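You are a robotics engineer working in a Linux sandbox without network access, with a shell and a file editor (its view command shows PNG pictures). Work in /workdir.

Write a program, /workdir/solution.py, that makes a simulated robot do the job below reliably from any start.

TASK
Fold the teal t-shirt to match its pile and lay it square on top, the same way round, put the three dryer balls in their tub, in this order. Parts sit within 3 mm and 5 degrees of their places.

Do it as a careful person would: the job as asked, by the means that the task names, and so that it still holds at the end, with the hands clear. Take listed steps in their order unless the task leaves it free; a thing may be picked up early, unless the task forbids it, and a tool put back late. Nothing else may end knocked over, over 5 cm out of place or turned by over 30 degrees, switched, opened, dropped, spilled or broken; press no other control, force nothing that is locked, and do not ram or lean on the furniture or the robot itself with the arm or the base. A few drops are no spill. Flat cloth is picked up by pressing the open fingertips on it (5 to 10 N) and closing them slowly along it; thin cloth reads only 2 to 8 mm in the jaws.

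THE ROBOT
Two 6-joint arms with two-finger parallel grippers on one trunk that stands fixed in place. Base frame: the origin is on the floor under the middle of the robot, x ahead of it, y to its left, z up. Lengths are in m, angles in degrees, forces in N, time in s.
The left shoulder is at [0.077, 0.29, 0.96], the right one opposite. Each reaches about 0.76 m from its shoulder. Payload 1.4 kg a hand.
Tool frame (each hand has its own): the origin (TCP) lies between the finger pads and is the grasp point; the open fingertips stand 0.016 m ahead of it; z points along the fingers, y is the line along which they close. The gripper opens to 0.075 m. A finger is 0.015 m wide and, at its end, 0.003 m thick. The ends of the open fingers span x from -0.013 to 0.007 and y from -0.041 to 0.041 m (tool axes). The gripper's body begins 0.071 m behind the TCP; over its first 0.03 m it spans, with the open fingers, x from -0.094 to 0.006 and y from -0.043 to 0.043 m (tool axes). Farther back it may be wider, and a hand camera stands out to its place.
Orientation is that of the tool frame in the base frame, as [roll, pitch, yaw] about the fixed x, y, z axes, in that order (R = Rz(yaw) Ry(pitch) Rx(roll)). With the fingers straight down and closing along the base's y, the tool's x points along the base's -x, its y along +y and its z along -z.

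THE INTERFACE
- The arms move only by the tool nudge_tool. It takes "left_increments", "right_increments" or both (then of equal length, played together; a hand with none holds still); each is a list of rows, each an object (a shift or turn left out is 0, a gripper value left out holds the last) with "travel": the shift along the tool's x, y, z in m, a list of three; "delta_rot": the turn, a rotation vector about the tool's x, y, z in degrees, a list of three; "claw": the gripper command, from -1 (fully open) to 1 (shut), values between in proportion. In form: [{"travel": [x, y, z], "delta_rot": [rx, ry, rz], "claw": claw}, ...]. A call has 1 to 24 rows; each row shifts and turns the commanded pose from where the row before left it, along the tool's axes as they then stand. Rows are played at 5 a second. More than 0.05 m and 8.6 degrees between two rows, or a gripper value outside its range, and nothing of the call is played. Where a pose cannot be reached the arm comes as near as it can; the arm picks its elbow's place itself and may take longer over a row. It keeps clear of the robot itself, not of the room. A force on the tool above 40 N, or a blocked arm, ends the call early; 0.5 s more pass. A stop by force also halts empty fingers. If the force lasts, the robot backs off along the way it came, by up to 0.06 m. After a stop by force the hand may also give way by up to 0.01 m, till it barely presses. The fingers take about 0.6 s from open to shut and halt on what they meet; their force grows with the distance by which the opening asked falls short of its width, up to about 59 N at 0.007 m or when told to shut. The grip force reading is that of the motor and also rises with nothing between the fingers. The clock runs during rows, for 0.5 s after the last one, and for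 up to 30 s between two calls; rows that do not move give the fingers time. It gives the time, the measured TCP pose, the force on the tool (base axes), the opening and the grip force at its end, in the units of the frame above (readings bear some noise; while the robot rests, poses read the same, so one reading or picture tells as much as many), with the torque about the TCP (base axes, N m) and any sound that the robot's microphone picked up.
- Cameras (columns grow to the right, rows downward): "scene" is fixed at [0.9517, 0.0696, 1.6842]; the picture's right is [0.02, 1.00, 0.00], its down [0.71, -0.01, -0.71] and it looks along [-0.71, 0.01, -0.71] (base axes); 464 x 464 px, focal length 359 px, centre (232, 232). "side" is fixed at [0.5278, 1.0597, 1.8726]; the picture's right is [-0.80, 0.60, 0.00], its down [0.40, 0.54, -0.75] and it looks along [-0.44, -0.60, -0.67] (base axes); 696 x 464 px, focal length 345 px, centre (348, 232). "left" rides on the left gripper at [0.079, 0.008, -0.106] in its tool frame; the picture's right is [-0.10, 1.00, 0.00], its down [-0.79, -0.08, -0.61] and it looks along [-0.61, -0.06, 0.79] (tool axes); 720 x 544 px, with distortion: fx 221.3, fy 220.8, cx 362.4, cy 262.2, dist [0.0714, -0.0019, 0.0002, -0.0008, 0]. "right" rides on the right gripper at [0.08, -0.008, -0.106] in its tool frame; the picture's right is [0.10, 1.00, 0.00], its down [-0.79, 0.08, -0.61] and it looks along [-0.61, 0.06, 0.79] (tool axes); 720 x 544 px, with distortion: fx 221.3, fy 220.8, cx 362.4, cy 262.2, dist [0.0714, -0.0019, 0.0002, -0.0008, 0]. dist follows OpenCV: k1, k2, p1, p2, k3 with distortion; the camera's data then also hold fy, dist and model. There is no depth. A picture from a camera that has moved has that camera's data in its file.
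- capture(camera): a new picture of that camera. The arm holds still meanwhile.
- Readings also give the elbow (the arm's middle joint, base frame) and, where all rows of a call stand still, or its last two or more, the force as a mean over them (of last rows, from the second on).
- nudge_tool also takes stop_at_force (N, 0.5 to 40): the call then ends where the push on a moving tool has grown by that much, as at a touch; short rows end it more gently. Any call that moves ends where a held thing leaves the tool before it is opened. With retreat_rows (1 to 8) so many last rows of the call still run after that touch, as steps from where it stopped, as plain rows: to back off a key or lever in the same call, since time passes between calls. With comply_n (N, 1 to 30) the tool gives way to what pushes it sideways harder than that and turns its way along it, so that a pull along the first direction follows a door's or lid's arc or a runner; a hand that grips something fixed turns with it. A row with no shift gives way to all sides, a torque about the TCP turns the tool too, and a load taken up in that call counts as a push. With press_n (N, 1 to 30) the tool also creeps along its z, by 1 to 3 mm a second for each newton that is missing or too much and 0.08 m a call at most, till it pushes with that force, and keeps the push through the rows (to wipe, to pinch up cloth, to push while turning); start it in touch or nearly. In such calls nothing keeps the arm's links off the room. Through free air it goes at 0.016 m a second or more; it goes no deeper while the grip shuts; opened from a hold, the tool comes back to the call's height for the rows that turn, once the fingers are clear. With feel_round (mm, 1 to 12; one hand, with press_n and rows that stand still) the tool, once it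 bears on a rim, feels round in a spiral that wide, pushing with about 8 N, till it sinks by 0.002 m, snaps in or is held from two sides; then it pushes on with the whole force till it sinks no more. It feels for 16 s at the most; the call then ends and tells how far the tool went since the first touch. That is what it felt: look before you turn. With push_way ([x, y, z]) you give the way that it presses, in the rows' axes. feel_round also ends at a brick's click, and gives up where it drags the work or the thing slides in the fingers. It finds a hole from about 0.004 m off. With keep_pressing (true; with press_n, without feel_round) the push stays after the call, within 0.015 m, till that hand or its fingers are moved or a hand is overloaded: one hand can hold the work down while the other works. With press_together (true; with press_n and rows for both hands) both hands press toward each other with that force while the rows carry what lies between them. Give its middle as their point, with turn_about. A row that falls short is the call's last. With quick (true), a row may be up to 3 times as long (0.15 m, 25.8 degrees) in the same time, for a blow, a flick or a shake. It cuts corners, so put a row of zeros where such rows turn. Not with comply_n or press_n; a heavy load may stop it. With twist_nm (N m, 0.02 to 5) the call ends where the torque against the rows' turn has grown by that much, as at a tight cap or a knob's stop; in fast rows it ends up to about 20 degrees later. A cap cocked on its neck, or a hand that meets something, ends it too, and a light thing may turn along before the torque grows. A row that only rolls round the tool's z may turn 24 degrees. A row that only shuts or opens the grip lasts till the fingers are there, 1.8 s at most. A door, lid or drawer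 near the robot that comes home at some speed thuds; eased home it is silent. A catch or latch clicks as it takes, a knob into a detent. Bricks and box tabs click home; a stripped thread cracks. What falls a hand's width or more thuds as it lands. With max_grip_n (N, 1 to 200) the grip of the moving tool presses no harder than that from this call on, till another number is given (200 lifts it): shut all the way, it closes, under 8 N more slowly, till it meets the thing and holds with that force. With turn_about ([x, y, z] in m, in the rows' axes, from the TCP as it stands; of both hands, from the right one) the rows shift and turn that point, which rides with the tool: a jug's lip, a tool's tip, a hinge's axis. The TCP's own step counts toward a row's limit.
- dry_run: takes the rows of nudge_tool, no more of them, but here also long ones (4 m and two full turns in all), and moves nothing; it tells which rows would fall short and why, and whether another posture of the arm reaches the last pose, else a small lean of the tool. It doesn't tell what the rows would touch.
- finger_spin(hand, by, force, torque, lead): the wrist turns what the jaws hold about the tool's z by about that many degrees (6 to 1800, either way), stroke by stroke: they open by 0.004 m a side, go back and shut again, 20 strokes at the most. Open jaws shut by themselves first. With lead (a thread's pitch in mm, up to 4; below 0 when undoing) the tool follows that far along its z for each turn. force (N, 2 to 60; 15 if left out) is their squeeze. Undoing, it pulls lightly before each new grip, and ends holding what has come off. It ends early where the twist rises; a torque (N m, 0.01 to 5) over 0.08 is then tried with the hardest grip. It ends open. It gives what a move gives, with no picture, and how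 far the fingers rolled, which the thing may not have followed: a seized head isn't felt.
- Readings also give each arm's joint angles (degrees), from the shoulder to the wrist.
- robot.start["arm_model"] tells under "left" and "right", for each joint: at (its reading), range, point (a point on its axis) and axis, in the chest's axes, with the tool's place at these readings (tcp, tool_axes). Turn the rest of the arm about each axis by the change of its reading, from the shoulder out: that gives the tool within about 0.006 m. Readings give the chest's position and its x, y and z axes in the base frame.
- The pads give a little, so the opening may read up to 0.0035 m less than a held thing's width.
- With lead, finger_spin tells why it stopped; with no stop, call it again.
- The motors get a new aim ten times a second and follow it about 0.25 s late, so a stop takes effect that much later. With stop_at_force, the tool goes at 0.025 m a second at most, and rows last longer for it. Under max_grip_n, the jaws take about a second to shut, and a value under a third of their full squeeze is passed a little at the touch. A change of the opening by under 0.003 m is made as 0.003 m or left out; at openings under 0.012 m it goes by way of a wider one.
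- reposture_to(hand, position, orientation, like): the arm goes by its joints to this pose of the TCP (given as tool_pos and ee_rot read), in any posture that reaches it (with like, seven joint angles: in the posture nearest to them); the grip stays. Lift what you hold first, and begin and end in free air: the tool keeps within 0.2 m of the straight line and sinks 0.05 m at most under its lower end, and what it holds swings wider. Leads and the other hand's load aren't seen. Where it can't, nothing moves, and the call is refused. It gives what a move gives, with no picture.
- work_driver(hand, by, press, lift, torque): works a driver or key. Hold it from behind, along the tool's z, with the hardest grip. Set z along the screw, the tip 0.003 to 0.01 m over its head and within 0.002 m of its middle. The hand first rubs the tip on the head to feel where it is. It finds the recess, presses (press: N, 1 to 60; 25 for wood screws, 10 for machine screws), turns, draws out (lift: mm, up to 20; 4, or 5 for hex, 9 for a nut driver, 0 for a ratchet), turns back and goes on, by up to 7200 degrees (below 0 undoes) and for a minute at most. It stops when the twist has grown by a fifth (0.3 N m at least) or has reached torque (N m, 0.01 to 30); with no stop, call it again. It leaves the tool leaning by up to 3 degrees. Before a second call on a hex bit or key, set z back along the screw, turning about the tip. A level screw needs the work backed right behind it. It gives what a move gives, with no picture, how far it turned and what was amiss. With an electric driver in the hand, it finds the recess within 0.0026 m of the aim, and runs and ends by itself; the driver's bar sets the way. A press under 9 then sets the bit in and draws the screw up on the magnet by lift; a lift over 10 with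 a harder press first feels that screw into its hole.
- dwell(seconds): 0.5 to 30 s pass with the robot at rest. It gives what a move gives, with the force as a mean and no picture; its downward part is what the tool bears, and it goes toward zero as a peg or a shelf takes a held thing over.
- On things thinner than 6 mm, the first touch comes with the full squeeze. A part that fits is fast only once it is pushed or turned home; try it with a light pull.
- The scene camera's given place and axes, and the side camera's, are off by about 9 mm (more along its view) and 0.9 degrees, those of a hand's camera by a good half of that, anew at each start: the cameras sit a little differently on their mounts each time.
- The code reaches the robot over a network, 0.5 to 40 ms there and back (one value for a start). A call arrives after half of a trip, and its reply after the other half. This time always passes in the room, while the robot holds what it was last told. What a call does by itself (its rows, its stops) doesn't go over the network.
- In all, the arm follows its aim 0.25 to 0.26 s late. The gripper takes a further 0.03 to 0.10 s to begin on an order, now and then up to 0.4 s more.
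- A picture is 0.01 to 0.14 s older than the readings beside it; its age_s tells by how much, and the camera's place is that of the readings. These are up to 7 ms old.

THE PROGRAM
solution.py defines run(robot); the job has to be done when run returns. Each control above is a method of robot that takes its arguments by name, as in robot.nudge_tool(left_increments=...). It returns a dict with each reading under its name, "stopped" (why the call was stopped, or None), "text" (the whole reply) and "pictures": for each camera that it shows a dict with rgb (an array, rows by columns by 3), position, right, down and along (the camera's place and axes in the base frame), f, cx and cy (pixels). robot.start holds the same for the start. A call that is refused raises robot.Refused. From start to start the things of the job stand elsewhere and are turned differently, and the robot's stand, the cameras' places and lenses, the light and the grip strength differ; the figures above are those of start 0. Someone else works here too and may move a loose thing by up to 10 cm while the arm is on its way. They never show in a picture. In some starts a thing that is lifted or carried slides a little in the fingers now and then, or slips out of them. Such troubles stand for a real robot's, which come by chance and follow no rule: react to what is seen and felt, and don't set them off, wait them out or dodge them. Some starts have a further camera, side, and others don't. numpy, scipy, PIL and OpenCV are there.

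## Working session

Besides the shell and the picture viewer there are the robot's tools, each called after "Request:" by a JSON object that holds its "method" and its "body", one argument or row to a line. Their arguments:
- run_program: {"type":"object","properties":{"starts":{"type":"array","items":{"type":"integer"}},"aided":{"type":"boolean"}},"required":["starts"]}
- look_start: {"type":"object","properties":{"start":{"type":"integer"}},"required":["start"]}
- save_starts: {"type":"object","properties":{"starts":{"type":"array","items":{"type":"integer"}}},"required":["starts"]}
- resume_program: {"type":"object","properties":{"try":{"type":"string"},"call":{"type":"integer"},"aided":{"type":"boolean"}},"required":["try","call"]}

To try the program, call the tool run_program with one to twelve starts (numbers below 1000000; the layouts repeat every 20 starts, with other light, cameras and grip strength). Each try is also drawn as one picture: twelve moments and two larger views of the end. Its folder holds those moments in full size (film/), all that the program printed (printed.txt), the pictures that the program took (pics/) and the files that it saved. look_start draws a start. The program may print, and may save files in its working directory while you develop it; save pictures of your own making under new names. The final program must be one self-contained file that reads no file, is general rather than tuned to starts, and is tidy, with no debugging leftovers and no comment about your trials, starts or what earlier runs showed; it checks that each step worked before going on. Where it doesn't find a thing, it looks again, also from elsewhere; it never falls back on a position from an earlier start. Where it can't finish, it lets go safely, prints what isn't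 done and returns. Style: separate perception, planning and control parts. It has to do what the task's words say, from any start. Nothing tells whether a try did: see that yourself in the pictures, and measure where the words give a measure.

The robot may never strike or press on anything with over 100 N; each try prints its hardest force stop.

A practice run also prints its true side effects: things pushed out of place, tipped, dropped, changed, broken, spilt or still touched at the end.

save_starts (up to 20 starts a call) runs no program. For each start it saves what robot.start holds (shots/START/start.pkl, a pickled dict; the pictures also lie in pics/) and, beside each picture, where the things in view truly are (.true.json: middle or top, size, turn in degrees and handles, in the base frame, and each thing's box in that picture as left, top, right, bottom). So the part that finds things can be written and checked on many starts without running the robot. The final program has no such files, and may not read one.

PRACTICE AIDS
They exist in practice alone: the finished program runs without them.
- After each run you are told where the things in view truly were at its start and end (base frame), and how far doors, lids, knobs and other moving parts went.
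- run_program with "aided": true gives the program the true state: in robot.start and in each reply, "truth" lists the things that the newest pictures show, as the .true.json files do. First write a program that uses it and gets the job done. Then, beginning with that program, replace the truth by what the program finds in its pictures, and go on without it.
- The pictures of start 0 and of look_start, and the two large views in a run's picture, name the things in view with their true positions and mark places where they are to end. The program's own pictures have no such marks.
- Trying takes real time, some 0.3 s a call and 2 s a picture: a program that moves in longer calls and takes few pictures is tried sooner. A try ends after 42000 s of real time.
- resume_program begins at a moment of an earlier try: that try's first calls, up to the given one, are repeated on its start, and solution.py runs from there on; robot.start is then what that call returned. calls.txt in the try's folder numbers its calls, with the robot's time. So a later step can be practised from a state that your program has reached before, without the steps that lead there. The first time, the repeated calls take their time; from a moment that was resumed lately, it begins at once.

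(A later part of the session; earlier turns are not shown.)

```bash
cd /workdir; ls; wc -l src/*.py exp/*.py tools/*.py
```

```text
exp
pics
runs
shots
solution.py
src
start0
tools
view
    54 src/10_geometry.py
   203 src/20_camera.py
   181 src/22_scene.py
   121 src/24_shirt.py
   129 src/30_motion.py
    79 src/32_plans.py
    92 src/40_control.py
   179 src/50_handling.py
   138 exp/b2.py
    51 exp/p1.py
     7 tools/build.py
    14 tools/cam.py
    87 tools/dev.py
    23 tools/harness.py
    27 tools/manh_test.py
    13 tools/manh_test2.py
    33 tools/manh_test3.py
   171 tools/mock.py
    13 tools/mockrun.py
    15 tools/mont.py
    37 tools/offline.py
    13 tools/t_scene.py
    53 tools/truepose.py
    24 tools/viewsearch.py
  1757 total
```

```bash
cd /workdir; cat src/10_geometry.py src/20_camera.py src/22_scene.py
```

```text
"""Fold the teal t-shirt, lay it on its pile, then put the three dryer balls in their tub."""
from dataclasses import dataclass

import cv2
import numpy as np
from scipy import ndimage
from scipy.optimize import least_squares
from scipy.spatial.transform import Rotation, Slerp

HANDS = ("left", "right")
OTHER = {"left": "right", "right": "left"}


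class Trouble(Exception):
    """A step did not come off."""


# ======================================================================================
# Geometry
# ======================================================================================

def unit(vector):
    vector = np.asarray(vector, float)
    return vector / max(np.linalg.norm(vector), 1e-9)


def distance(a, b):
    return float(np.linalg.norm(np.subtract(a, b)))


def heading_of(vector):
    return float(np.degrees(np.arctan2(vector[1], vector[0])))


def way_of(heading):
    return np.array([np.cos(np.radians(heading)), np.sin(np.radians(heading))])


def left_of(way):
    return np.array([-way[1], way[0]])


def wrap(angle, period=360.0):
    return (angle + period / 2) % period - period / 2


def at(place, height):
    return np.array([place[0], place[1], height], float)


def attitude(heading=0.0, lean=0.0, roll=0.0):
    """Fingers down, leant out toward the heading, then rolled. Unrolled jaws close across the heading."""
    angles = np.stack(np.broadcast_arrays(heading, np.negative(lean), roll), -1)
    return Rotation.from_euler("ZYZ", angles, degrees=True) * Rotation.from_euler("y", 180, degrees=True)


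# ======================================================================================
# Perception: the hand cameras and the view from above
# ======================================================================================

WOOD_RED, WOOD_BLUE = 0.19, -0.33


class View:
    """A hand camera's picture, and the camera's pose."""

    def __init__(self, picture, tcp, turn, opening):
        self.rgb = balanced(np.asarray(picture["rgb"]))
        self.lens = np.array([[picture["f"], 0, picture["cx"]], [0, picture.get("fy", picture["f"]), picture["cy"]], [0, 0, 1]])
        self.dist = np.array(picture.get("dist", np.zeros(5)), float)
        self.axes = np.array([picture["right"], picture["down"], picture["along"]], float)
        self.position = np.array(picture["position"], float)
        self.tcp, self.turn, self.opening = tcp, turn, opening

    def pixels(self, points):
        local = (np.asarray(points, float) - self.position) @ self.axes.T
        flat = local[..., :2] / np.maximum(local[..., 2:], 1e-3)
        square = np.minimum((flat ** 2).sum(-1, keepdims=True), 9.0)
        return flat * (1 + self.dist[0] * square + self.dist[1] * square ** 2) * self.lens.diagonal()[:2] + self.lens[:2, 2]

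    def rays(self, pixels):
        flat = cv2.undistortPointsIter(np.asarray(pixels, float).reshape(-1, 1, 2), self.lens, self.dist, None, None,
                                       (cv2.TERM_CRITERIA_COUNT, 25, 0)).reshape(-1, 2)
        rays = np.column_stack([flat, np.ones(len(flat))]) @ self.axes
        return rays / np.linalg.norm(rays, axis=1, keepdims=True)

    def fingertips(self, shift=0.0):
        tips = np.array([[0.005, side * (self.opening / 2 + 0.0015), 0.014] for side in (-1, 1)])
        return self.pixels(self.tcp + self.turn.apply(tips - shift))

    def hand_mask(self):
        """The part of the picture that the camera's own hand covers."""
        mask = np.zeros(self.rgb.shape[:2], np.uint8)
        width = 80 + 1000 * self.opening
        for tip, side in zip(self.fingertips(), (-1, 1)):
            finger = np.array([(-7, -5), (7, -7), (width, 115), (width, 320), (-24, 320), (-22, 110)]) * (side, 1)
            cv2.fillPoly(mask, [np.round(tip + finger).astype(np.int32)], 1)
        mask[340:, 225:535] = 1
        return mask > 0

    def sample(self, points):
        """Colours at a grid of points, and which of them this view really shows."""
        pixels = (self.pixels(points) - 0.5).astype(np.float32)
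        return (cv2.remap(self.rgb, pixels, None, cv2.INTER_LINEAR, borderMode=cv2.BORDER_REPLICATE),
                cv2.remap((~self.hand_mask()).astype(np.uint8), pixels, None, cv2.INTER_NEAREST) > 0)

    def correct(self, mount_error, tilt):
        """Shift the camera on its mount, and turn the whole hand about its fingers."""
        self.position = self.tcp + tilt.apply(self.position + self.turn.apply(mount_error) - self.tcp)
        self.axes, self.turn = tilt.apply(self.axes), tilt * self.turn


def find_mount_error(views):
    """How far the camera sits off its given place on the hand, from where the open fingertips show."""
    view = views[0]
    brightest = np.max([v.rgb.max(-1) for v in views], axis=0).astype(float)
    found = []
    for column, row in view.fingertips().astype(int):
        window = brightest[row - 22:row + 23, column - 22:column + 23]
        finger = np.argwhere(window < (window.min() + np.median(window[:6])) / 2)
        top = finger[:, 0].min()
        found.append([column - 21.5 + finger[finger[:, 0] <= top + 1, 1].mean(), row - 22 + top])

    def misfit(shift):
        return np.r_[(view.fingertips(shift) - found).ravel(), shift / 0.004]

    shift = least_squares(misfit, np.zeros(3), x_scale=0.001).x
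    return shift if np.linalg.norm(shift) < 0.016 else np.zeros(3)


def find_tilt(view, guess, doubt):
    """The turn that makes the straight edges in the picture upright, or level and square to the robot."""
    segments = cv2.createLineSegmentDetector().detect(cv2.cvtColor(view.rgb, cv2.COLOR_RGB2GRAY))[0]
    if segments is None:
        return guess
    segments = segments.reshape(-1, 2, 2) + 0.5
    lengths = np.linalg.norm(segments[:, 0] - segments[:, 1], axis=1)
    columns, rows = np.clip(segments.mean(1), 0, np.array(view.rgb.shape[1::-1]) - 1).astype(int).T
    keep = (lengths > 14) & ~view.hand_mask()[rows, columns]
    if keep.sum() < 10:
        return guess
    segments, lengths = segments[keep], lengths[keep]
    normals = np.cross(view.rays(segments[:, 0]), view.rays(segments[:, 1]))
    normals /= np.linalg.norm(normals, axis=1, keepdims=True)
    offsets = np.stack(np.meshgrid(*[np.radians(np.linspace(-doubt, doubt, 13))] * 3), -1).reshape(-1, 3)
    trials = Rotation.from_rotvec(offsets) * guess
    misses = np.abs(trials.as_matrix() @ normals.T).min(1)
    tilt = trials[(np.exp(-0.5 * (misses / 0.02) ** 2) @ lengths).argmax()]
    noise = 0.004 + 0.18 / lengths
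    stiffness = (3 / np.radians(doubt)) ** 2
    for width in (3, 2, 1.5, 1, 1, 1, 1):
        turned = tilt.apply(normals)
        along = np.eye(3)[np.abs(turned).argmin(1)]
        miss, slope = (turned * along).sum(1), np.cross(turned, along)
        weighted = slope.T / noise ** 2 / (1 + (miss / (width * noise)) ** 2) ** 2
        pull = weighted @ miss + stiffness * (tilt * guess.inv()).as_rotvec()
        tilt = Rotation.from_rotvec(-np.linalg.solve(weighted @ slope + stiffness * np.eye(3), pull)) * tilt
    return tilt


def chroma(rgb):
    """How much redder, and how much bluer, than green each pixel is, as logarithms."""
    logs = np.log(rgb.astype(np.float32) + 8)
    return logs[..., 0] - logs[..., 1], logs[..., 2] - logs[..., 1]


def balanced(rgb):
    """The picture with its red and blue scaled so that the wooden top has the same tint under any colour cast."""
    few = rgb[::4, ::4]
    red, blue = chroma(few)
    wood = (red > 0) & (red < 0.4) & (blue < -0.18) & (blue > -0.6) & (few[..., 1] > 90) & (few[..., 0] < 248)
    if wood.mean() < 0.02:
        return np.ascontiguousarray(rgb)
    gains = np.exp([WOOD_RED - np.median(red[wood]), 0, WOOD_BLUE - np.median(blue[wood])])
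    return np.clip(rgb * gains, 0, 255).astype(np.uint8)


def is_teal(rgb):
    red, blue = chroma(rgb)
    return (red < -0.17) & (blue > -0.35) & (blue < 0.12) & (rgb[..., 1] > 30)


def is_wood(rgb):
    red, blue = chroma(rgb)
    return (red > -0.1) & (red < 0.4) & (blue < WOOD_BLUE + 0.1) & (blue > -0.6) & (rgb[..., 1] > 70)


def is_purple(rgb):
    red, blue = chroma(rgb)
    return (blue > 0.22) & (red > 0.05)


def is_white(rgb):
    red, blue = chroma(rgb)
    return (np.abs(red) < 0.17) & (np.abs(blue) < 0.16) & (rgb[..., 1] > 110)


class Grid:
    """Square cells over a level area; arrays on it have x along their rows' index and y along their columns'."""

    def __init__(self, low, high, step=0.002):
        self.low, self.step = np.array(low, float), step
        self.shape = tuple(np.round((np.array(high) - self.low) / step).astype(int) + 1)

    def points(self, height):
        places = self.place(np.moveaxis(np.indices(self.shape), 0, -1))
        return np.dstack([places, np.full(self.shape, height)])

    def place(self, cells):
        return self.low + np.asarray(cells) * self.step

    def cell(self, places):
        return np.round((np.asarray(places)[..., :2] - self.low) / self.step).astype(int)

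    def value(self, array, places):
        cells = np.clip(self.cell(places), 0, np.array(self.shape) - 1)
        return array[cells[..., 0], cells[..., 1]]

    def disc(self, radius):
        return cv2.getStructuringElement(cv2.MORPH_ELLIPSE, (2 * round(radius / self.step) + 1,) * 2)

    def paint(self, corners):
        mask = np.zeros(self.shape, np.uint8)
        cv2.fillPoly(mask, [np.round((np.asarray(corners) - self.low)[:, ::-1] / self.step * 8).astype(np.int32)], 1, shift=3)
        return mask > 0


class Eyes:
    """Takes pictures with the hand cameras and puts their poses right, since the wrists' readings are degrees off."""

    def __init__(self, robot, arms):
        self.robot, self.arms = robot, arms
        self.mount_error = {hand: np.zeros(3) for hand in HANDS}
        self.usual_tilt = {}

    def shoot(self, hand):
        picture = self.robot.capture(camera=hand)["pictures"][hand]
        return View(picture, self.arms.place(hand), self.arms.turn(hand), self.arms.opening(hand))

    def calibrate(self, hand, views):
        self.mount_error[hand] = find_mount_error(views)
        tilts = []
        for view in views:
            tilt = find_tilt(view, Rotation.identity(), 8.0)
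            tilts.append(self.arm_swing(hand, view).inv().apply(tilt.as_rotvec()))
            view.correct(self.mount_error[hand], tilt)
        self.usual_tilt[hand] = np.median(tilts, axis=0)

    def look(self, hand):
        view = self.shoot(hand)
        guess = Rotation.from_rotvec(self.arm_swing(hand, view).apply(self.usual_tilt[hand]))
        view.correct(self.mount_error[hand], find_tilt(view, guess, 4.0))
        return view

    @staticmethod
    def arm_swing(hand, view):
        return Rotation.from_euler("z", bearing(hand, view.tcp + view.turn.apply(WRIST_IN_TOOL)), degrees=True)


# ======================================================================================
# Perception: the table and the things on it
# ======================================================================================

WORK_AREA = Grid((0.12, -0.7), (0.9, 0.7))
BALL_RADIUS = 0.0245


@dataclass
class Box:
    """A level rectangle: its middle, the way of its length, length, width and height above the floor."""
    middle: np.ndarray
    way: np.ndarray
    length: float
    width: float
    height: float

    def place(self, along, across):
        return self.middle + along * self.way + across * left_of(self.way)

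    def local(self, places):
        return (np.asarray(places)[..., :2] - self.middle) @ np.column_stack([self.way, left_of(self.way)])

    def corners(self, margin=0.0):
        return np.array([self.place(a * (self.length / 2 + margin), b * (self.width / 2 + margin))
                         for a, b in ((-1, -1), (-1, 1), (1, 1), (1, -1))])


@dataclass
class Table:
    """The top's height, its near and left edges, and where its free part ends on the right."""
    height: float
    near: float
    left: float
    right: float


@dataclass
class Cloth:
    """A teal thing from above: the cells that it covers, those of its white print, and the cells in sight."""
    grid: Grid
    mask: np.ndarray
    printed: np.ndarray
    seen: np.ndarray

    @property
    def places(self):
        return places_of(self.grid, self.mask)

    @property
    def area(self):
        return self.mask.sum() * self.grid.step ** 2

    @property
    def rim(self):
        contours = cv2.findContours(self.mask.astype(np.uint8), cv2.RETR_EXTERNAL, cv2.CHAIN_APPROX_NONE)[0]
        return self.grid.place(max(contours, key=len)[:, 0, ::-1])


def blobs(grid, mask, least_area):
    """The connected parts of a mask, largest first."""
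    _, labels, stats, _ = cv2.connectedComponentsWithStats(mask.astype(np.uint8))
    order = 1 + np.argsort(-stats[1:, cv2.CC_STAT_AREA])
    return [labels == index for index in order if stats[index, cv2.CC_STAT_AREA] * grid.step ** 2 > least_area]


def morph(grid, mask, operation, radius):
    return cv2.morphologyEx(mask.astype(np.uint8), operation, grid.disc(radius)) > 0


def places_of(grid, mask):
    return grid.place(np.argwhere(mask))


def hull_of(grid, mask):
    return grid.paint(cv2.convexHull(places_of(grid, mask).astype(np.float32))[:, 0])


def from_above(views, grid, height):
    """The views blended into one picture of a level plane, the steepest counting most; and the cells in sight."""
    points = grid.points(height)
    total, weights = np.zeros(points.shape), np.zeros(grid.shape)
    for view in views:
        rgb, shown = view.sample(points)
        steepness = (view.position[2] - height) / np.linalg.norm(points - view.position, axis=-1)
        weight = steepness ** 12 * np.minimum(ndimage.distance_transform_edt(shown) * grid.step, 0.03)
        total += rgb * weight[..., None]
        weights += weight
    return (total / np.maximum(weights, 1e-30)[..., None]).astype(np.uint8), weights > 0


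def find_height(views, grid, heights, test):
    """The height at which the views agree best about what passes a colour test."""
    def discord(height):
        samples = [view.sample(grid.points(height)) for view in views]
        shown = np.sum([shown for _, shown in samples], axis=0)
        passed = np.sum([test(rgb) & shown for rgb, shown in samples], axis=0)
        return (passed * (shown - passed)).sum() / max((passed * (shown - 1)).sum(), 1) if (passed > 1).any() else 1.0

    return float(min(heights, key=discord))


def box_around(places, toward, height, trim=0.015):
    """The rectangle that places fill, its length about along toward; small bumps on its sides are left out."""
    best = None
    for heading in heading_of(toward) + np.arange(-45.0, 45.0, 1.0):
        axes = np.column_stack([way_of(heading), left_of(way_of(heading))])
        low, high = np.quantile(places[::3] @ axes, [trim, 1 - trim], axis=0)
        if best is None or np.prod(high - low) < np.prod(best[2]):
            best = axes @ (low + high) / 2, axes[:, 0], high - low
    return Box(best[0], best[1], *(best[2] / (1 - 2 * trim)), height)


def find_table_height(views):
    coarse = Grid((0.15, -0.7), (0.9, 0.7), 0.006)
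    height = find_height(views, coarse, np.arange(0.6, 0.9, 0.02), is_wood)
    return find_height(views, coarse, height + np.arange(-0.02, 0.021, 0.004), is_wood)


def find_table(views, height):
    """The table's free part, which ends on the right at the board with the balls; None if it is not in sight."""
    grid = WORK_AREA
    rgb, seen = from_above(views, grid, height)
    bare = seen & (is_wood(rgb) | is_teal(rgb))
    parts = blobs(grid, morph(grid, morph(grid, bare, cv2.MORPH_CLOSE, 0.004), cv2.MORPH_OPEN, 0.006), 0.2)
    if not parts:
        return None
    top = parts[0]
    near = grid.low[0] + grid.step * np.quantile(top.argmax(0)[top.any(0)], 0.2)
    rows = top[grid.cell([near + 0.1, 0])[0]:grid.cell([near + 0.5, 0])[0]]
    left = grid.low[1] + grid.step * np.median(rows.shape[1] - 1 - rows[:, ::-1].argmax(1))
    things = blobs(grid, morph(grid, seen & ~top, cv2.MORPH_OPEN, 0.02), 0.01)
    boards = [thing for thing in things if (thing & is_purple(rgb)).sum() * grid.step ** 2 > BALL_RADIUS ** 2]
    if not boards:
        return None
    return Table(height, near, left, float(np.quantile(places_of(grid, boards[0])[:, 1], 0.99)))


def find_cloths(views, height, grid=WORK_AREA, least_area=0.008):
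    """The teal things, largest first."""
    rgb, seen = from_above(views, grid, height)
    dyed = morph(grid, morph(grid, is_teal(rgb) & seen, cv2.MORPH_CLOSE, 0.002), cv2.MORPH_OPEN, 0.002)
    white = morph(grid, is_white(rgb) & seen, cv2.MORPH_OPEN, 0.004)
    patches = blobs(grid, white, 0.00015)
    printed = np.zeros(grid.shape, bool)
    for patch in patches:
        rim = morph(grid, patch, cv2.MORPH_DILATE, 0.008) & ~morph(grid, patch, cv2.MORPH_DILATE, 0.004) & seen
        if rim.any() and dyed[rim].mean() > 0.4 and patch.sum() * grid.step ** 2 < 0.012:
            printed |= patch
    joined = dyed | morph(grid, dyed | printed, cv2.MORPH_CLOSE, 0.006) & morph(grid, printed, cv2.MORPH_DILATE, 0.008)
    return [Cloth(grid, ndimage.binary_fill_holes(part), printed & part, seen) for part in blobs(grid, joined, least_area)]


def find_pile(views, height):
    """The top of the pile, its length pointing from the printed fold to the collar; None if it is not in sight."""
    best = None
    for cloth in find_cloths(views, height):
        if cloth.printed.any():
            box = box_around(cloth.places, cloth.places.mean(0) - places_of(cloth.grid, cloth.printed).mean(0), height)
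            shape = cloth.grid.paint(box.corners())
            fullness = (cloth.mask & shape).sum() / (cloth.mask | shape).sum()
            if fullness > 0.88 and box.middle[1] < 0 and (best is None or fullness > best[0]):
                best = fullness, box


def find_balls(views, height, grid=WORK_AREA):
    """Middles of the purple balls, taken to lie at this height."""
    rgb, seen = from_above(views, grid, height)
    depth = ndimage.distance_transform_edt(morph(grid, is_purple(rgb) & seen, cv2.MORPH_CLOSE, 0.004)) * grid.step
    depth = cv2.GaussianBlur(depth, (0, 0), 0.003 / grid.step)
    balls = []
    while depth.max() > 0.4 * BALL_RADIUS and len(balls) < 6:
        peak = grid.place(np.unravel_index(depth.argmax(), depth.shape))
        apart = np.linalg.norm(grid.points(height)[..., :2] - peak, axis=-1)
        core = depth * (apart < 0.6 * BALL_RADIUS) > 0.7 * depth.max()
        balls.append(at(places_of(grid, core).mean(0), height))
        depth[apart < 1.5 * BALL_RADIUS] = 0
    return balls
```

```bash
cd /workdir; cat src/24_shirt.py src/30_motion.py src/32_plans.py
```

```text
# ======================================================================================
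# Perception: how the shirt lies
# ======================================================================================

# Half of a t-shirt's pattern: across from its middle line, and up from its hem.
HEM, ARMPIT, CUFF, SLEEVE_TIP = (0.165, 0.0), (0.165, 0.27), (0.215, 0.25), (0.26, 0.343)
SHOULDER_SEAM, NECK = (0.15, 0.42), (0.07, 0.45)
HALF_PATTERN = np.array([HEM, ARMPIT, CUFF, SLEEVE_TIP, SHOULDER_SEAM, NECK, (0.035, 0.435)])
PATTERN = np.vstack([HALF_PATTERN, HALF_PATTERN[::-1] * (-1, 1)])
PATTERN_GRID = Grid((-0.4, -0.15), (0.4, 0.6), 0.003)


def signed_depth(grid, mask):
    """How far inside the mask each cell is; below 0 outside."""
    return (ndimage.distance_transform_edt(mask) - ndimage.distance_transform_edt(~mask)) * grid.step


PATTERN_DEPTH = signed_depth(PATTERN_GRID, PATTERN_GRID.paint(PATTERN))


def pattern_depth(points):
    return PATTERN_GRID.value(PATTERN_DEPTH, points)


@dataclass
class Lay:
    """How the shirt was put down: midway between the hands, how far apart they were, and where it trails from them."""
    middle: np.ndarray
    span: float
    trail: np.ndarray

    @property
    def axes(self):
        return np.column_stack([left_of(self.trail), self.trail])


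@dataclass
class Spread:
    """The pattern laid over the cloth. If doubled, what was beyond the line between the hands has flopped over it."""
    lay: Lay
    origin: np.ndarray
    heading: float
    shrink: float
    doubled: bool
    overlap: float = 0.0

    @property
    def axes(self):
        return np.column_stack([way_of(self.heading), left_of(way_of(self.heading))])

    def place(self, points):
        local = (np.asarray(points) - self.origin) @ self.axes
        local[..., 1] = (np.abs(local[..., 1]) if self.doubled else local[..., 1]) * self.shrink
        return self.lay.middle + local @ self.lay.axes.T

    def depth(self, local):
        """How far inside the laid pattern places are that are given in the axes of the lay."""
        ahead = pattern_depth(self.origin + local / (1, self.shrink) @ self.axes.T)
        if not self.doubled:
            return ahead
        behind = pattern_depth(self.origin + local / (1, -self.shrink) @ self.axes.T)
        return np.minimum(np.maximum(ahead, behind), local[..., 1] + 0.008)

    def lies_free(self, point):
        """Whether no other part of the shirt lies on or under this point of the pattern."""
        local = (np.asarray(point) - self.origin) @ self.axes
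        held = distance(np.abs(local), (self.lay.span / 2, 0)) < 0.05
        return not self.doubled or held or abs(local[1]) < 0.03 or pattern_depth(self.origin + self.axes @ (local * (1, -1))) < 0.005


def spread_guesses(lay):
    """The ways in which the pattern can be held by two points near its outline that are as far apart as the hands."""
    rim = Cloth(PATTERN_GRID, PATTERN_DEPTH > 0.018, None, None).rim[::4]
    for first in rim:
        apart = np.linalg.norm(rim - first, axis=1) - min(lay.span, 0.5)
        for second in rim[(apart > -0.025) & (apart < 0.04) & (rim[:, 0] + first[0] >= -0.01)]:
            for doubled in (True, False):
                yield Spread(lay, (first + second) / 2, heading_of(second - first), 0.95, doubled)


def find_spread(cloth, lay, guesses=None):
    """The way of laying the pattern over the cloth that fits its outline best."""
    def rate(spread, local, covered):
        inside = np.clip(0.5 + spread.depth(local) / 0.015, 0, 1)
        weights = np.where(np.abs(local[:, 0]) > lay.span / 2 + 0.04, 0.5, 1.0)
        spread.overlap = (weights @ (inside * covered)) / (weights @ (inside + covered - inside * covered))
        return spread.overlap

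    def probes(step):
        local = Grid((-0.36, -0.14), (0.36, 0.52), step).points(0)[..., :2].reshape(-1, 2)
        places = lay.middle + local @ lay.axes.T
        seen = cloth.grid.value(cloth.seen, places)
        return local[seen], cloth.grid.value(cloth.mask, places[seen]).astype(float)

    coarse, fine = probes(0.02), probes(0.008)
    results = []
    for best in sorted(guesses or spread_guesses(lay), key=lambda guess: -rate(guess, *coarse))[:8]:
        rate(best, *fine)
        for size in (2, 2, 1, 1, 1, 0.5, 0.5):
            for step in np.vstack([np.eye(4), -np.eye(4)]) * size * (0.005, 0.005, 1.5, 0.015):
                trial = Spread(lay, best.origin + step[:2], best.heading + step[2],
                               float(np.clip(best.shrink + step[3], 0.85, 1.02)), best.doubled)
                best = max(best, trial, key=lambda spread: spread.overlap or rate(spread, *fine))
        results.append(best)
    return max(results, key=lambda spread: spread.overlap)


def find_shift(before, after, around, reach=0.024):
    """How far the cloth round a place seems shifted from one sighting to the next, and the share that fits neither way."""
    grid = after.grid
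    places = grid.points(0)[..., :2][after.seen]
    close = np.linalg.norm(places - around, axis=1) < 0.065
    places, covered = places[close][::2], after.mask[after.seen][close][::2]
    if len(places) < 200:
        return np.zeros(2), 0.0
    shifts = Grid((-reach, -reach), (reach, reach)).points(0)[..., :2].reshape(-1, 2)
    misfits = np.array([(before.grid.value(before.mask, places - shift) != covered).mean() for shift in shifts])
    best = (misfits + 40 * (shifts ** 2).sum(1)).argmin()
    return shifts[best], float(misfits[best])


# ======================================================================================
# Planning: what the arms can reach, and the rows that take them there
# ======================================================================================

SHOULDER = {"left": np.array([0.06, 0.3, 0.96]), "right": np.array([0.06, -0.3, 0.96])}
UPPER_ARM, FOREARM, WRIST_LINK = 0.264, 0.252, 0.074
WRIST_IN_TOOL = np.array([-0.0434, 0.0, -0.1666])
CHEST_FRONT, CHEST_TOP = 0.125, 0.97
ROW_TIME = 0.2
# Spheres (x, y, z, radius in the tool frame) that enclose the camera, the gripper's body and the wrist.
HAND_SPHERES = np.array([[0.079, 0, -0.110, 0.026], [-0.066, 0.02, -0.092, 0.030], [-0.066, -0.02, -0.092, 0.030],
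                         [-0.020, 0.02, -0.092, 0.030], [-0.020, -0.02, -0.092, 0.030],
                         [-0.043, 0, -0.160, 0.042], [-0.043, 0, -0.230, 0.042]])


def bearing(hand, place):
    place = np.asarray(place)
    return np.degrees(np.arctan2(place[..., 1] - SHOULDER[hand][1], place[..., 0] - SHOULDER[hand][0]))


def reach_margin(hand, places, axes):
    """Room, in about degrees, that the joints have left at these tool poses; below 0 out of reach."""
    wrist = places + axes @ WRIST_IN_TOOL - SHOULDER[hand]
    radius = np.hypot(wrist[..., 0], wrist[..., 1])
    out = np.stack([wrist[..., 0] / radius, wrist[..., 1] / radius, np.zeros_like(radius)], -1)
    side = np.cross([0, 0, 1.0], out)
    fingers = axes[..., 2]
    swing = np.arcsin(np.clip((fingers * side).sum(-1), -1, 1))
    pitch = np.arctan2((fingers * out).sum(-1), fingers[..., 2]) % (2 * np.pi)
    forward = radius - 0.02 - WRIST_LINK * np.sin(pitch)
    upward = wrist[..., 2] - WRIST_LINK * np.cos(pitch)
    span = np.hypot(forward, upward)
    elbow = np.arccos(np.clip((span ** 2 - UPPER_ARM ** 2 - FOREARM ** 2) / (2 * UPPER_ARM * FOREARM), -1, 1))
    shoulder = np.arctan2(forward, upward) - np.arctan2(FOREARM * np.sin(elbow), UPPER_ARM + FOREARM * np.cos(elbow))
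    link = out * np.sin(pitch)[..., None] + np.array([0, 0, 1.0]) * np.cos(pitch)[..., None]
    unrolled = np.cross(side, link)
    roll = np.arctan2((axes[..., 0] * np.cross(fingers, unrolled)).sum(-1), (axes[..., 0] * unrolled).sum(-1))
    joints = np.degrees([1.53 - abs(pitch - shoulder - elbow - 0.24), 1.53 - abs(swing), 2.05 - abs(roll),
                         shoulder + 1.5, 2.05 - shoulder, 2.75 - elbow])
    return np.minimum(joints.min(0) - 1.0, (UPPER_ARM + FOREARM - 0.006 - span) * 500)


def hand_spheres(places, axes):
    """Centres of the hand's spheres, shaped (..., sphere, 3)."""
    return np.asarray(places)[..., None, :] + np.swapaxes(axes @ HAND_SPHERES[:, :3].T, -1, -2)


def room_for(places, axes, floor, obstacles):
    """The least gap between the hand's body and the floor, the robot's chest or the obstacles (spheres)."""
    centres, radii = hand_spheres(places, axes), HAND_SPHERES[:, 3]
    gaps = [centres[..., 2] - floor + 0.005, np.maximum(centres[..., 0] - CHEST_FRONT, centres[..., 2] - CHEST_TOP)]
    gaps += [np.linalg.norm(centres - sphere[:3], axis=-1) - sphere[3] for sphere in obstacles]
    return (np.min(gaps, axis=0) - radii).min(-1)


def lean_into_reach(hand, places, wishes):
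    """The wished attitudes along a path, each leant out from the shoulder by as little as its reach needs."""
    leans = np.arange(0.0, 131.0, 2.0)
    pivots = -np.stack([-np.sin(np.radians(bearing(hand, places))), np.cos(np.radians(bearing(hand, places))),
                        np.zeros(len(places))], -1)
    turns = Rotation.from_rotvec((pivots[:, None] * leans[:, None]).reshape(-1, 3), degrees=True).as_matrix()
    axes = turns.reshape(len(places), -1, 3, 3) @ wishes.as_matrix()[:, None]
    reachable = reach_margin(hand, places[:, None], axes) > 1.0
    if not reachable.any(1).all():
        raise Trouble(f"the {hand} hand cannot reach {places[~reachable.any(1)][0].round(2)}")
    return Rotation.from_rotvec(pivots * leans[reachable.argmax(1), None], degrees=True) * wishes


def plan_rows(starts, paths, speeds):
    """Poses, one a row, along paths that the hands go together.

    starts: hand -> (place, attitude, wished attitude); paths: hand -> [(place, wished attitude)];
    speeds: m/s for each leg."""
    shares = np.linspace(0, 1, 13)[1:]
    quick = max(speeds) > 0.24
    steps = np.repeat(speeds, len(shares)) * ROW_TIME
    tracks, durations = {}, np.full(len(steps), 1e-4)
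    for hand, path in paths.items():
        place, turn, wish = starts[hand]
        corners = np.array([place] + [point for point, _ in path])
        stations = (np.arange(len(path))[:, None] + shares).ravel()
        places = np.column_stack([np.interp(stations, range(len(corners)), column) for column in corners.T])
        wishes = Slerp(range(len(corners)), Rotation.concatenate([wish] + [w for _, w in path]))(stations)
        turns = Rotation.concatenate([turn, lean_into_reach(hand, places, wishes)])
        places = np.vstack([place, places])
        turned = np.degrees((turns[:-1].inv() * turns[1:]).magnitude())
        durations = np.max([durations, np.linalg.norm(np.diff(places, axis=0), axis=1) / steps,
                            turned / (20.0 if quick else 8.2)], axis=0)
        tracks[hand] = places, turns
    legs = durations.reshape(len(speeds), -1)
    clock = np.r_[0, np.cumsum(legs * (np.ceil(legs.sum(1) - 0.02).clip(1) / legs.sum(1))[:, None])]
    ticks = np.minimum(np.arange(1, round(clock[-1]) + 1), clock[-1])
    return {hand: (np.column_stack([np.interp(ticks, clock, column) for column in places.T]), Slerp(clock, turns)(ticks))
            for hand, (places, turns) in tracks.items()}, quick


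def fingertip_offset(axes):
    """From the TCP to the middle of the fingertips' lowest edge."""
    lowest = -0.003 - 0.009 * np.clip(axes[..., 2, 0] / 0.2, -1, 1)
    return axes[..., 0] * lowest[..., None] + axes[..., 2] * 0.016


ATTITUDES = attitude(*[grid.ravel() for grid in np.meshgrid(
    np.arange(-180, 180, 7.5), np.r_[0:46:3, 50:81:6], np.arange(-180, 180, 30.0))])


def choose_attitude(hand, tip, floor, obstacles=(), jaws=None, slack=25.0, like=None, tilt=1.0, above=0.07):
    """The best attitude for working with the fingertips at tip, and a little above it; None if there is none.

    The hand stays clear of the floor and of the obstacles (spheres). Its jaws close about along the heading jaws
    and stand no more than tilt degrees off level; like is an attitude to stay near."""
    axes = ATTITUDES.as_matrix()
    fit = np.flatnonzero(np.abs(axes[:, 2, 1]) < np.sin(np.radians(tilt)) + 1e-6)
    axes = axes[fit]
    places = tip - fingertip_offset(axes)
    margin = np.minimum(reach_margin(hand, places - [0, 0, 0.012], axes), reach_margin(hand, places + [0, 0, above], axes))
    clearance = room_for(places, axes, floor, obstacles)
    lean, slant = np.degrees(np.arccos(np.clip(-axes[:, 2, 2], -1, 1))), np.degrees(np.arcsin(np.abs(axes[:, 2, 1]).clip(0, 1)))
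    roll = wrap(np.degrees(np.arctan2(-axes[:, 1, 0], -axes[:, 0, 0])) - bearing(hand, tip))
    cost = (lean / 25) ** 2 + (slant / 25) ** 2 + (roll / 110) ** 4 + 3 / (1 + margin.clip(0))
    cost += 3 * (1 - clearance / 0.035).clip(0) ** 2
    if jaws is not None:
        cost += (wrap(np.degrees(np.arctan2(axes[:, 1, 1], axes[:, 0, 1])) - jaws, 180) / slack) ** 2
    if like is not None:
        cost += (np.degrees((ATTITUDES[fit] * like.inv()).magnitude()) / 40) ** 2
    cost[(margin < 1.5) | (clearance < 0.012)] = np.inf
    return ATTITUDES[fit[cost.argmin()]] if np.isfinite(cost.min()) else None


# ======================================================================================
# Planning: where to take hold of the shirt, and where to carry it
# ======================================================================================

PINCH_OPENING = 0.044


@dataclass
class Grip:
    """A pinch at the cloth's outline: one finger goes on the cloth, a bite inward from the edge."""
    edge: np.ndarray
    inward: np.ndarray
    bite: float = 0.026

    @property
    def spot(self):
        return self.edge + self.bite * self.inward

    def between_fingers(self, turn):
        jaws = unit(turn.apply([0, 1, 0])[:2])
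        return self.spot - jaws * np.sign(jaws @ self.inward) * PINCH_OPENING / 2


def grip_near(cloth, place, **options):
    """A grip at the point of the outline nearest to a place."""
    rim, places = cloth.rim, cloth.places
    edge = rim[np.linalg.norm(rim - place, axis=1).argmin()]
    return Grip(edge, unit(places[np.linalg.norm(places - edge, axis=1) < 0.04].mean(0) - edge), **options)


def grip_at_tip(cloth, place, outward, radius=0.06, **options):
    """A grip at the point that sticks out farthest along outward, near a place."""
    rim = cloth.rim
    apart = np.linalg.norm(rim - place, axis=1)
    rim = rim[apart < max(radius, apart.min() + 0.02)]
    height = rim @ unit(outward)
    return grip_near(cloth, rim[height > height.max() - 0.004].mean(0), **options)


def grip_farthest(cloth, place):
    rim = cloth.rim
    tip = rim[np.linalg.norm(rim - place, axis=1).argmax()]
    return grip_at_tip(cloth, tip, tip - place, 0.03)


def pinch_attitude(hand, grip, floor, obstacles):
    return choose_attitude(hand, at(grip.spot - grip.inward * PINCH_OPENING / 2, floor), floor, obstacles,
                           jaws=heading_of(grip.inward))


def carry_pose(hand, tip, heading, lean, floor, obstacles):
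    """A pose with the fingertips at tip and the fingers about down at this heading, as far as reach and room allow."""
    out = bearing(hand, tip)
    wish = attitude(out + np.clip(wrap(heading - out), -95, 95), lean)
    place = tip - fingertip_offset(wish.as_matrix())
    for _ in range(2):
        turn = lean_into_reach(hand, place[None], Rotation.concatenate([wish]))[0]
        place = tip - fingertip_offset(turn.as_matrix())
    if room_for(place, turn.as_matrix(), floor, obstacles) > 0.012:
        return place, wish
    turn = choose_attitude(hand, tip, floor, obstacles, like=turn, tilt=90, above=0.03)
    if turn is None:
        raise Trouble(f"the {hand} hand has no room at {tip.round(2)}")
    return tip - fingertip_offset(turn.as_matrix()), turn


def pair_places(middle, span, trail_heading, height):
    """Places of both hands, span apart and square to a heading, the left hand on its left."""
    across = left_of(way_of(trail_heading)) * span / 2
    return {"left": at(middle + across, height), "right": at(middle - across, height)}


def fold_arc(start, end, base, rise=0.85):
    """Places that carry a pinched edge over to the far side of a fold without dragging what lies flat."""
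    half = distance(start[:2], end[:2]) / 2
    return [at(start[:2] + share * (end[:2] - start[:2]), max(base + rise * half * height, base + 0.022))
            for share, height in ((0.2, 0.55), (0.5, 1.0), (0.8, 0.6), (1.0, 0.0))]
```

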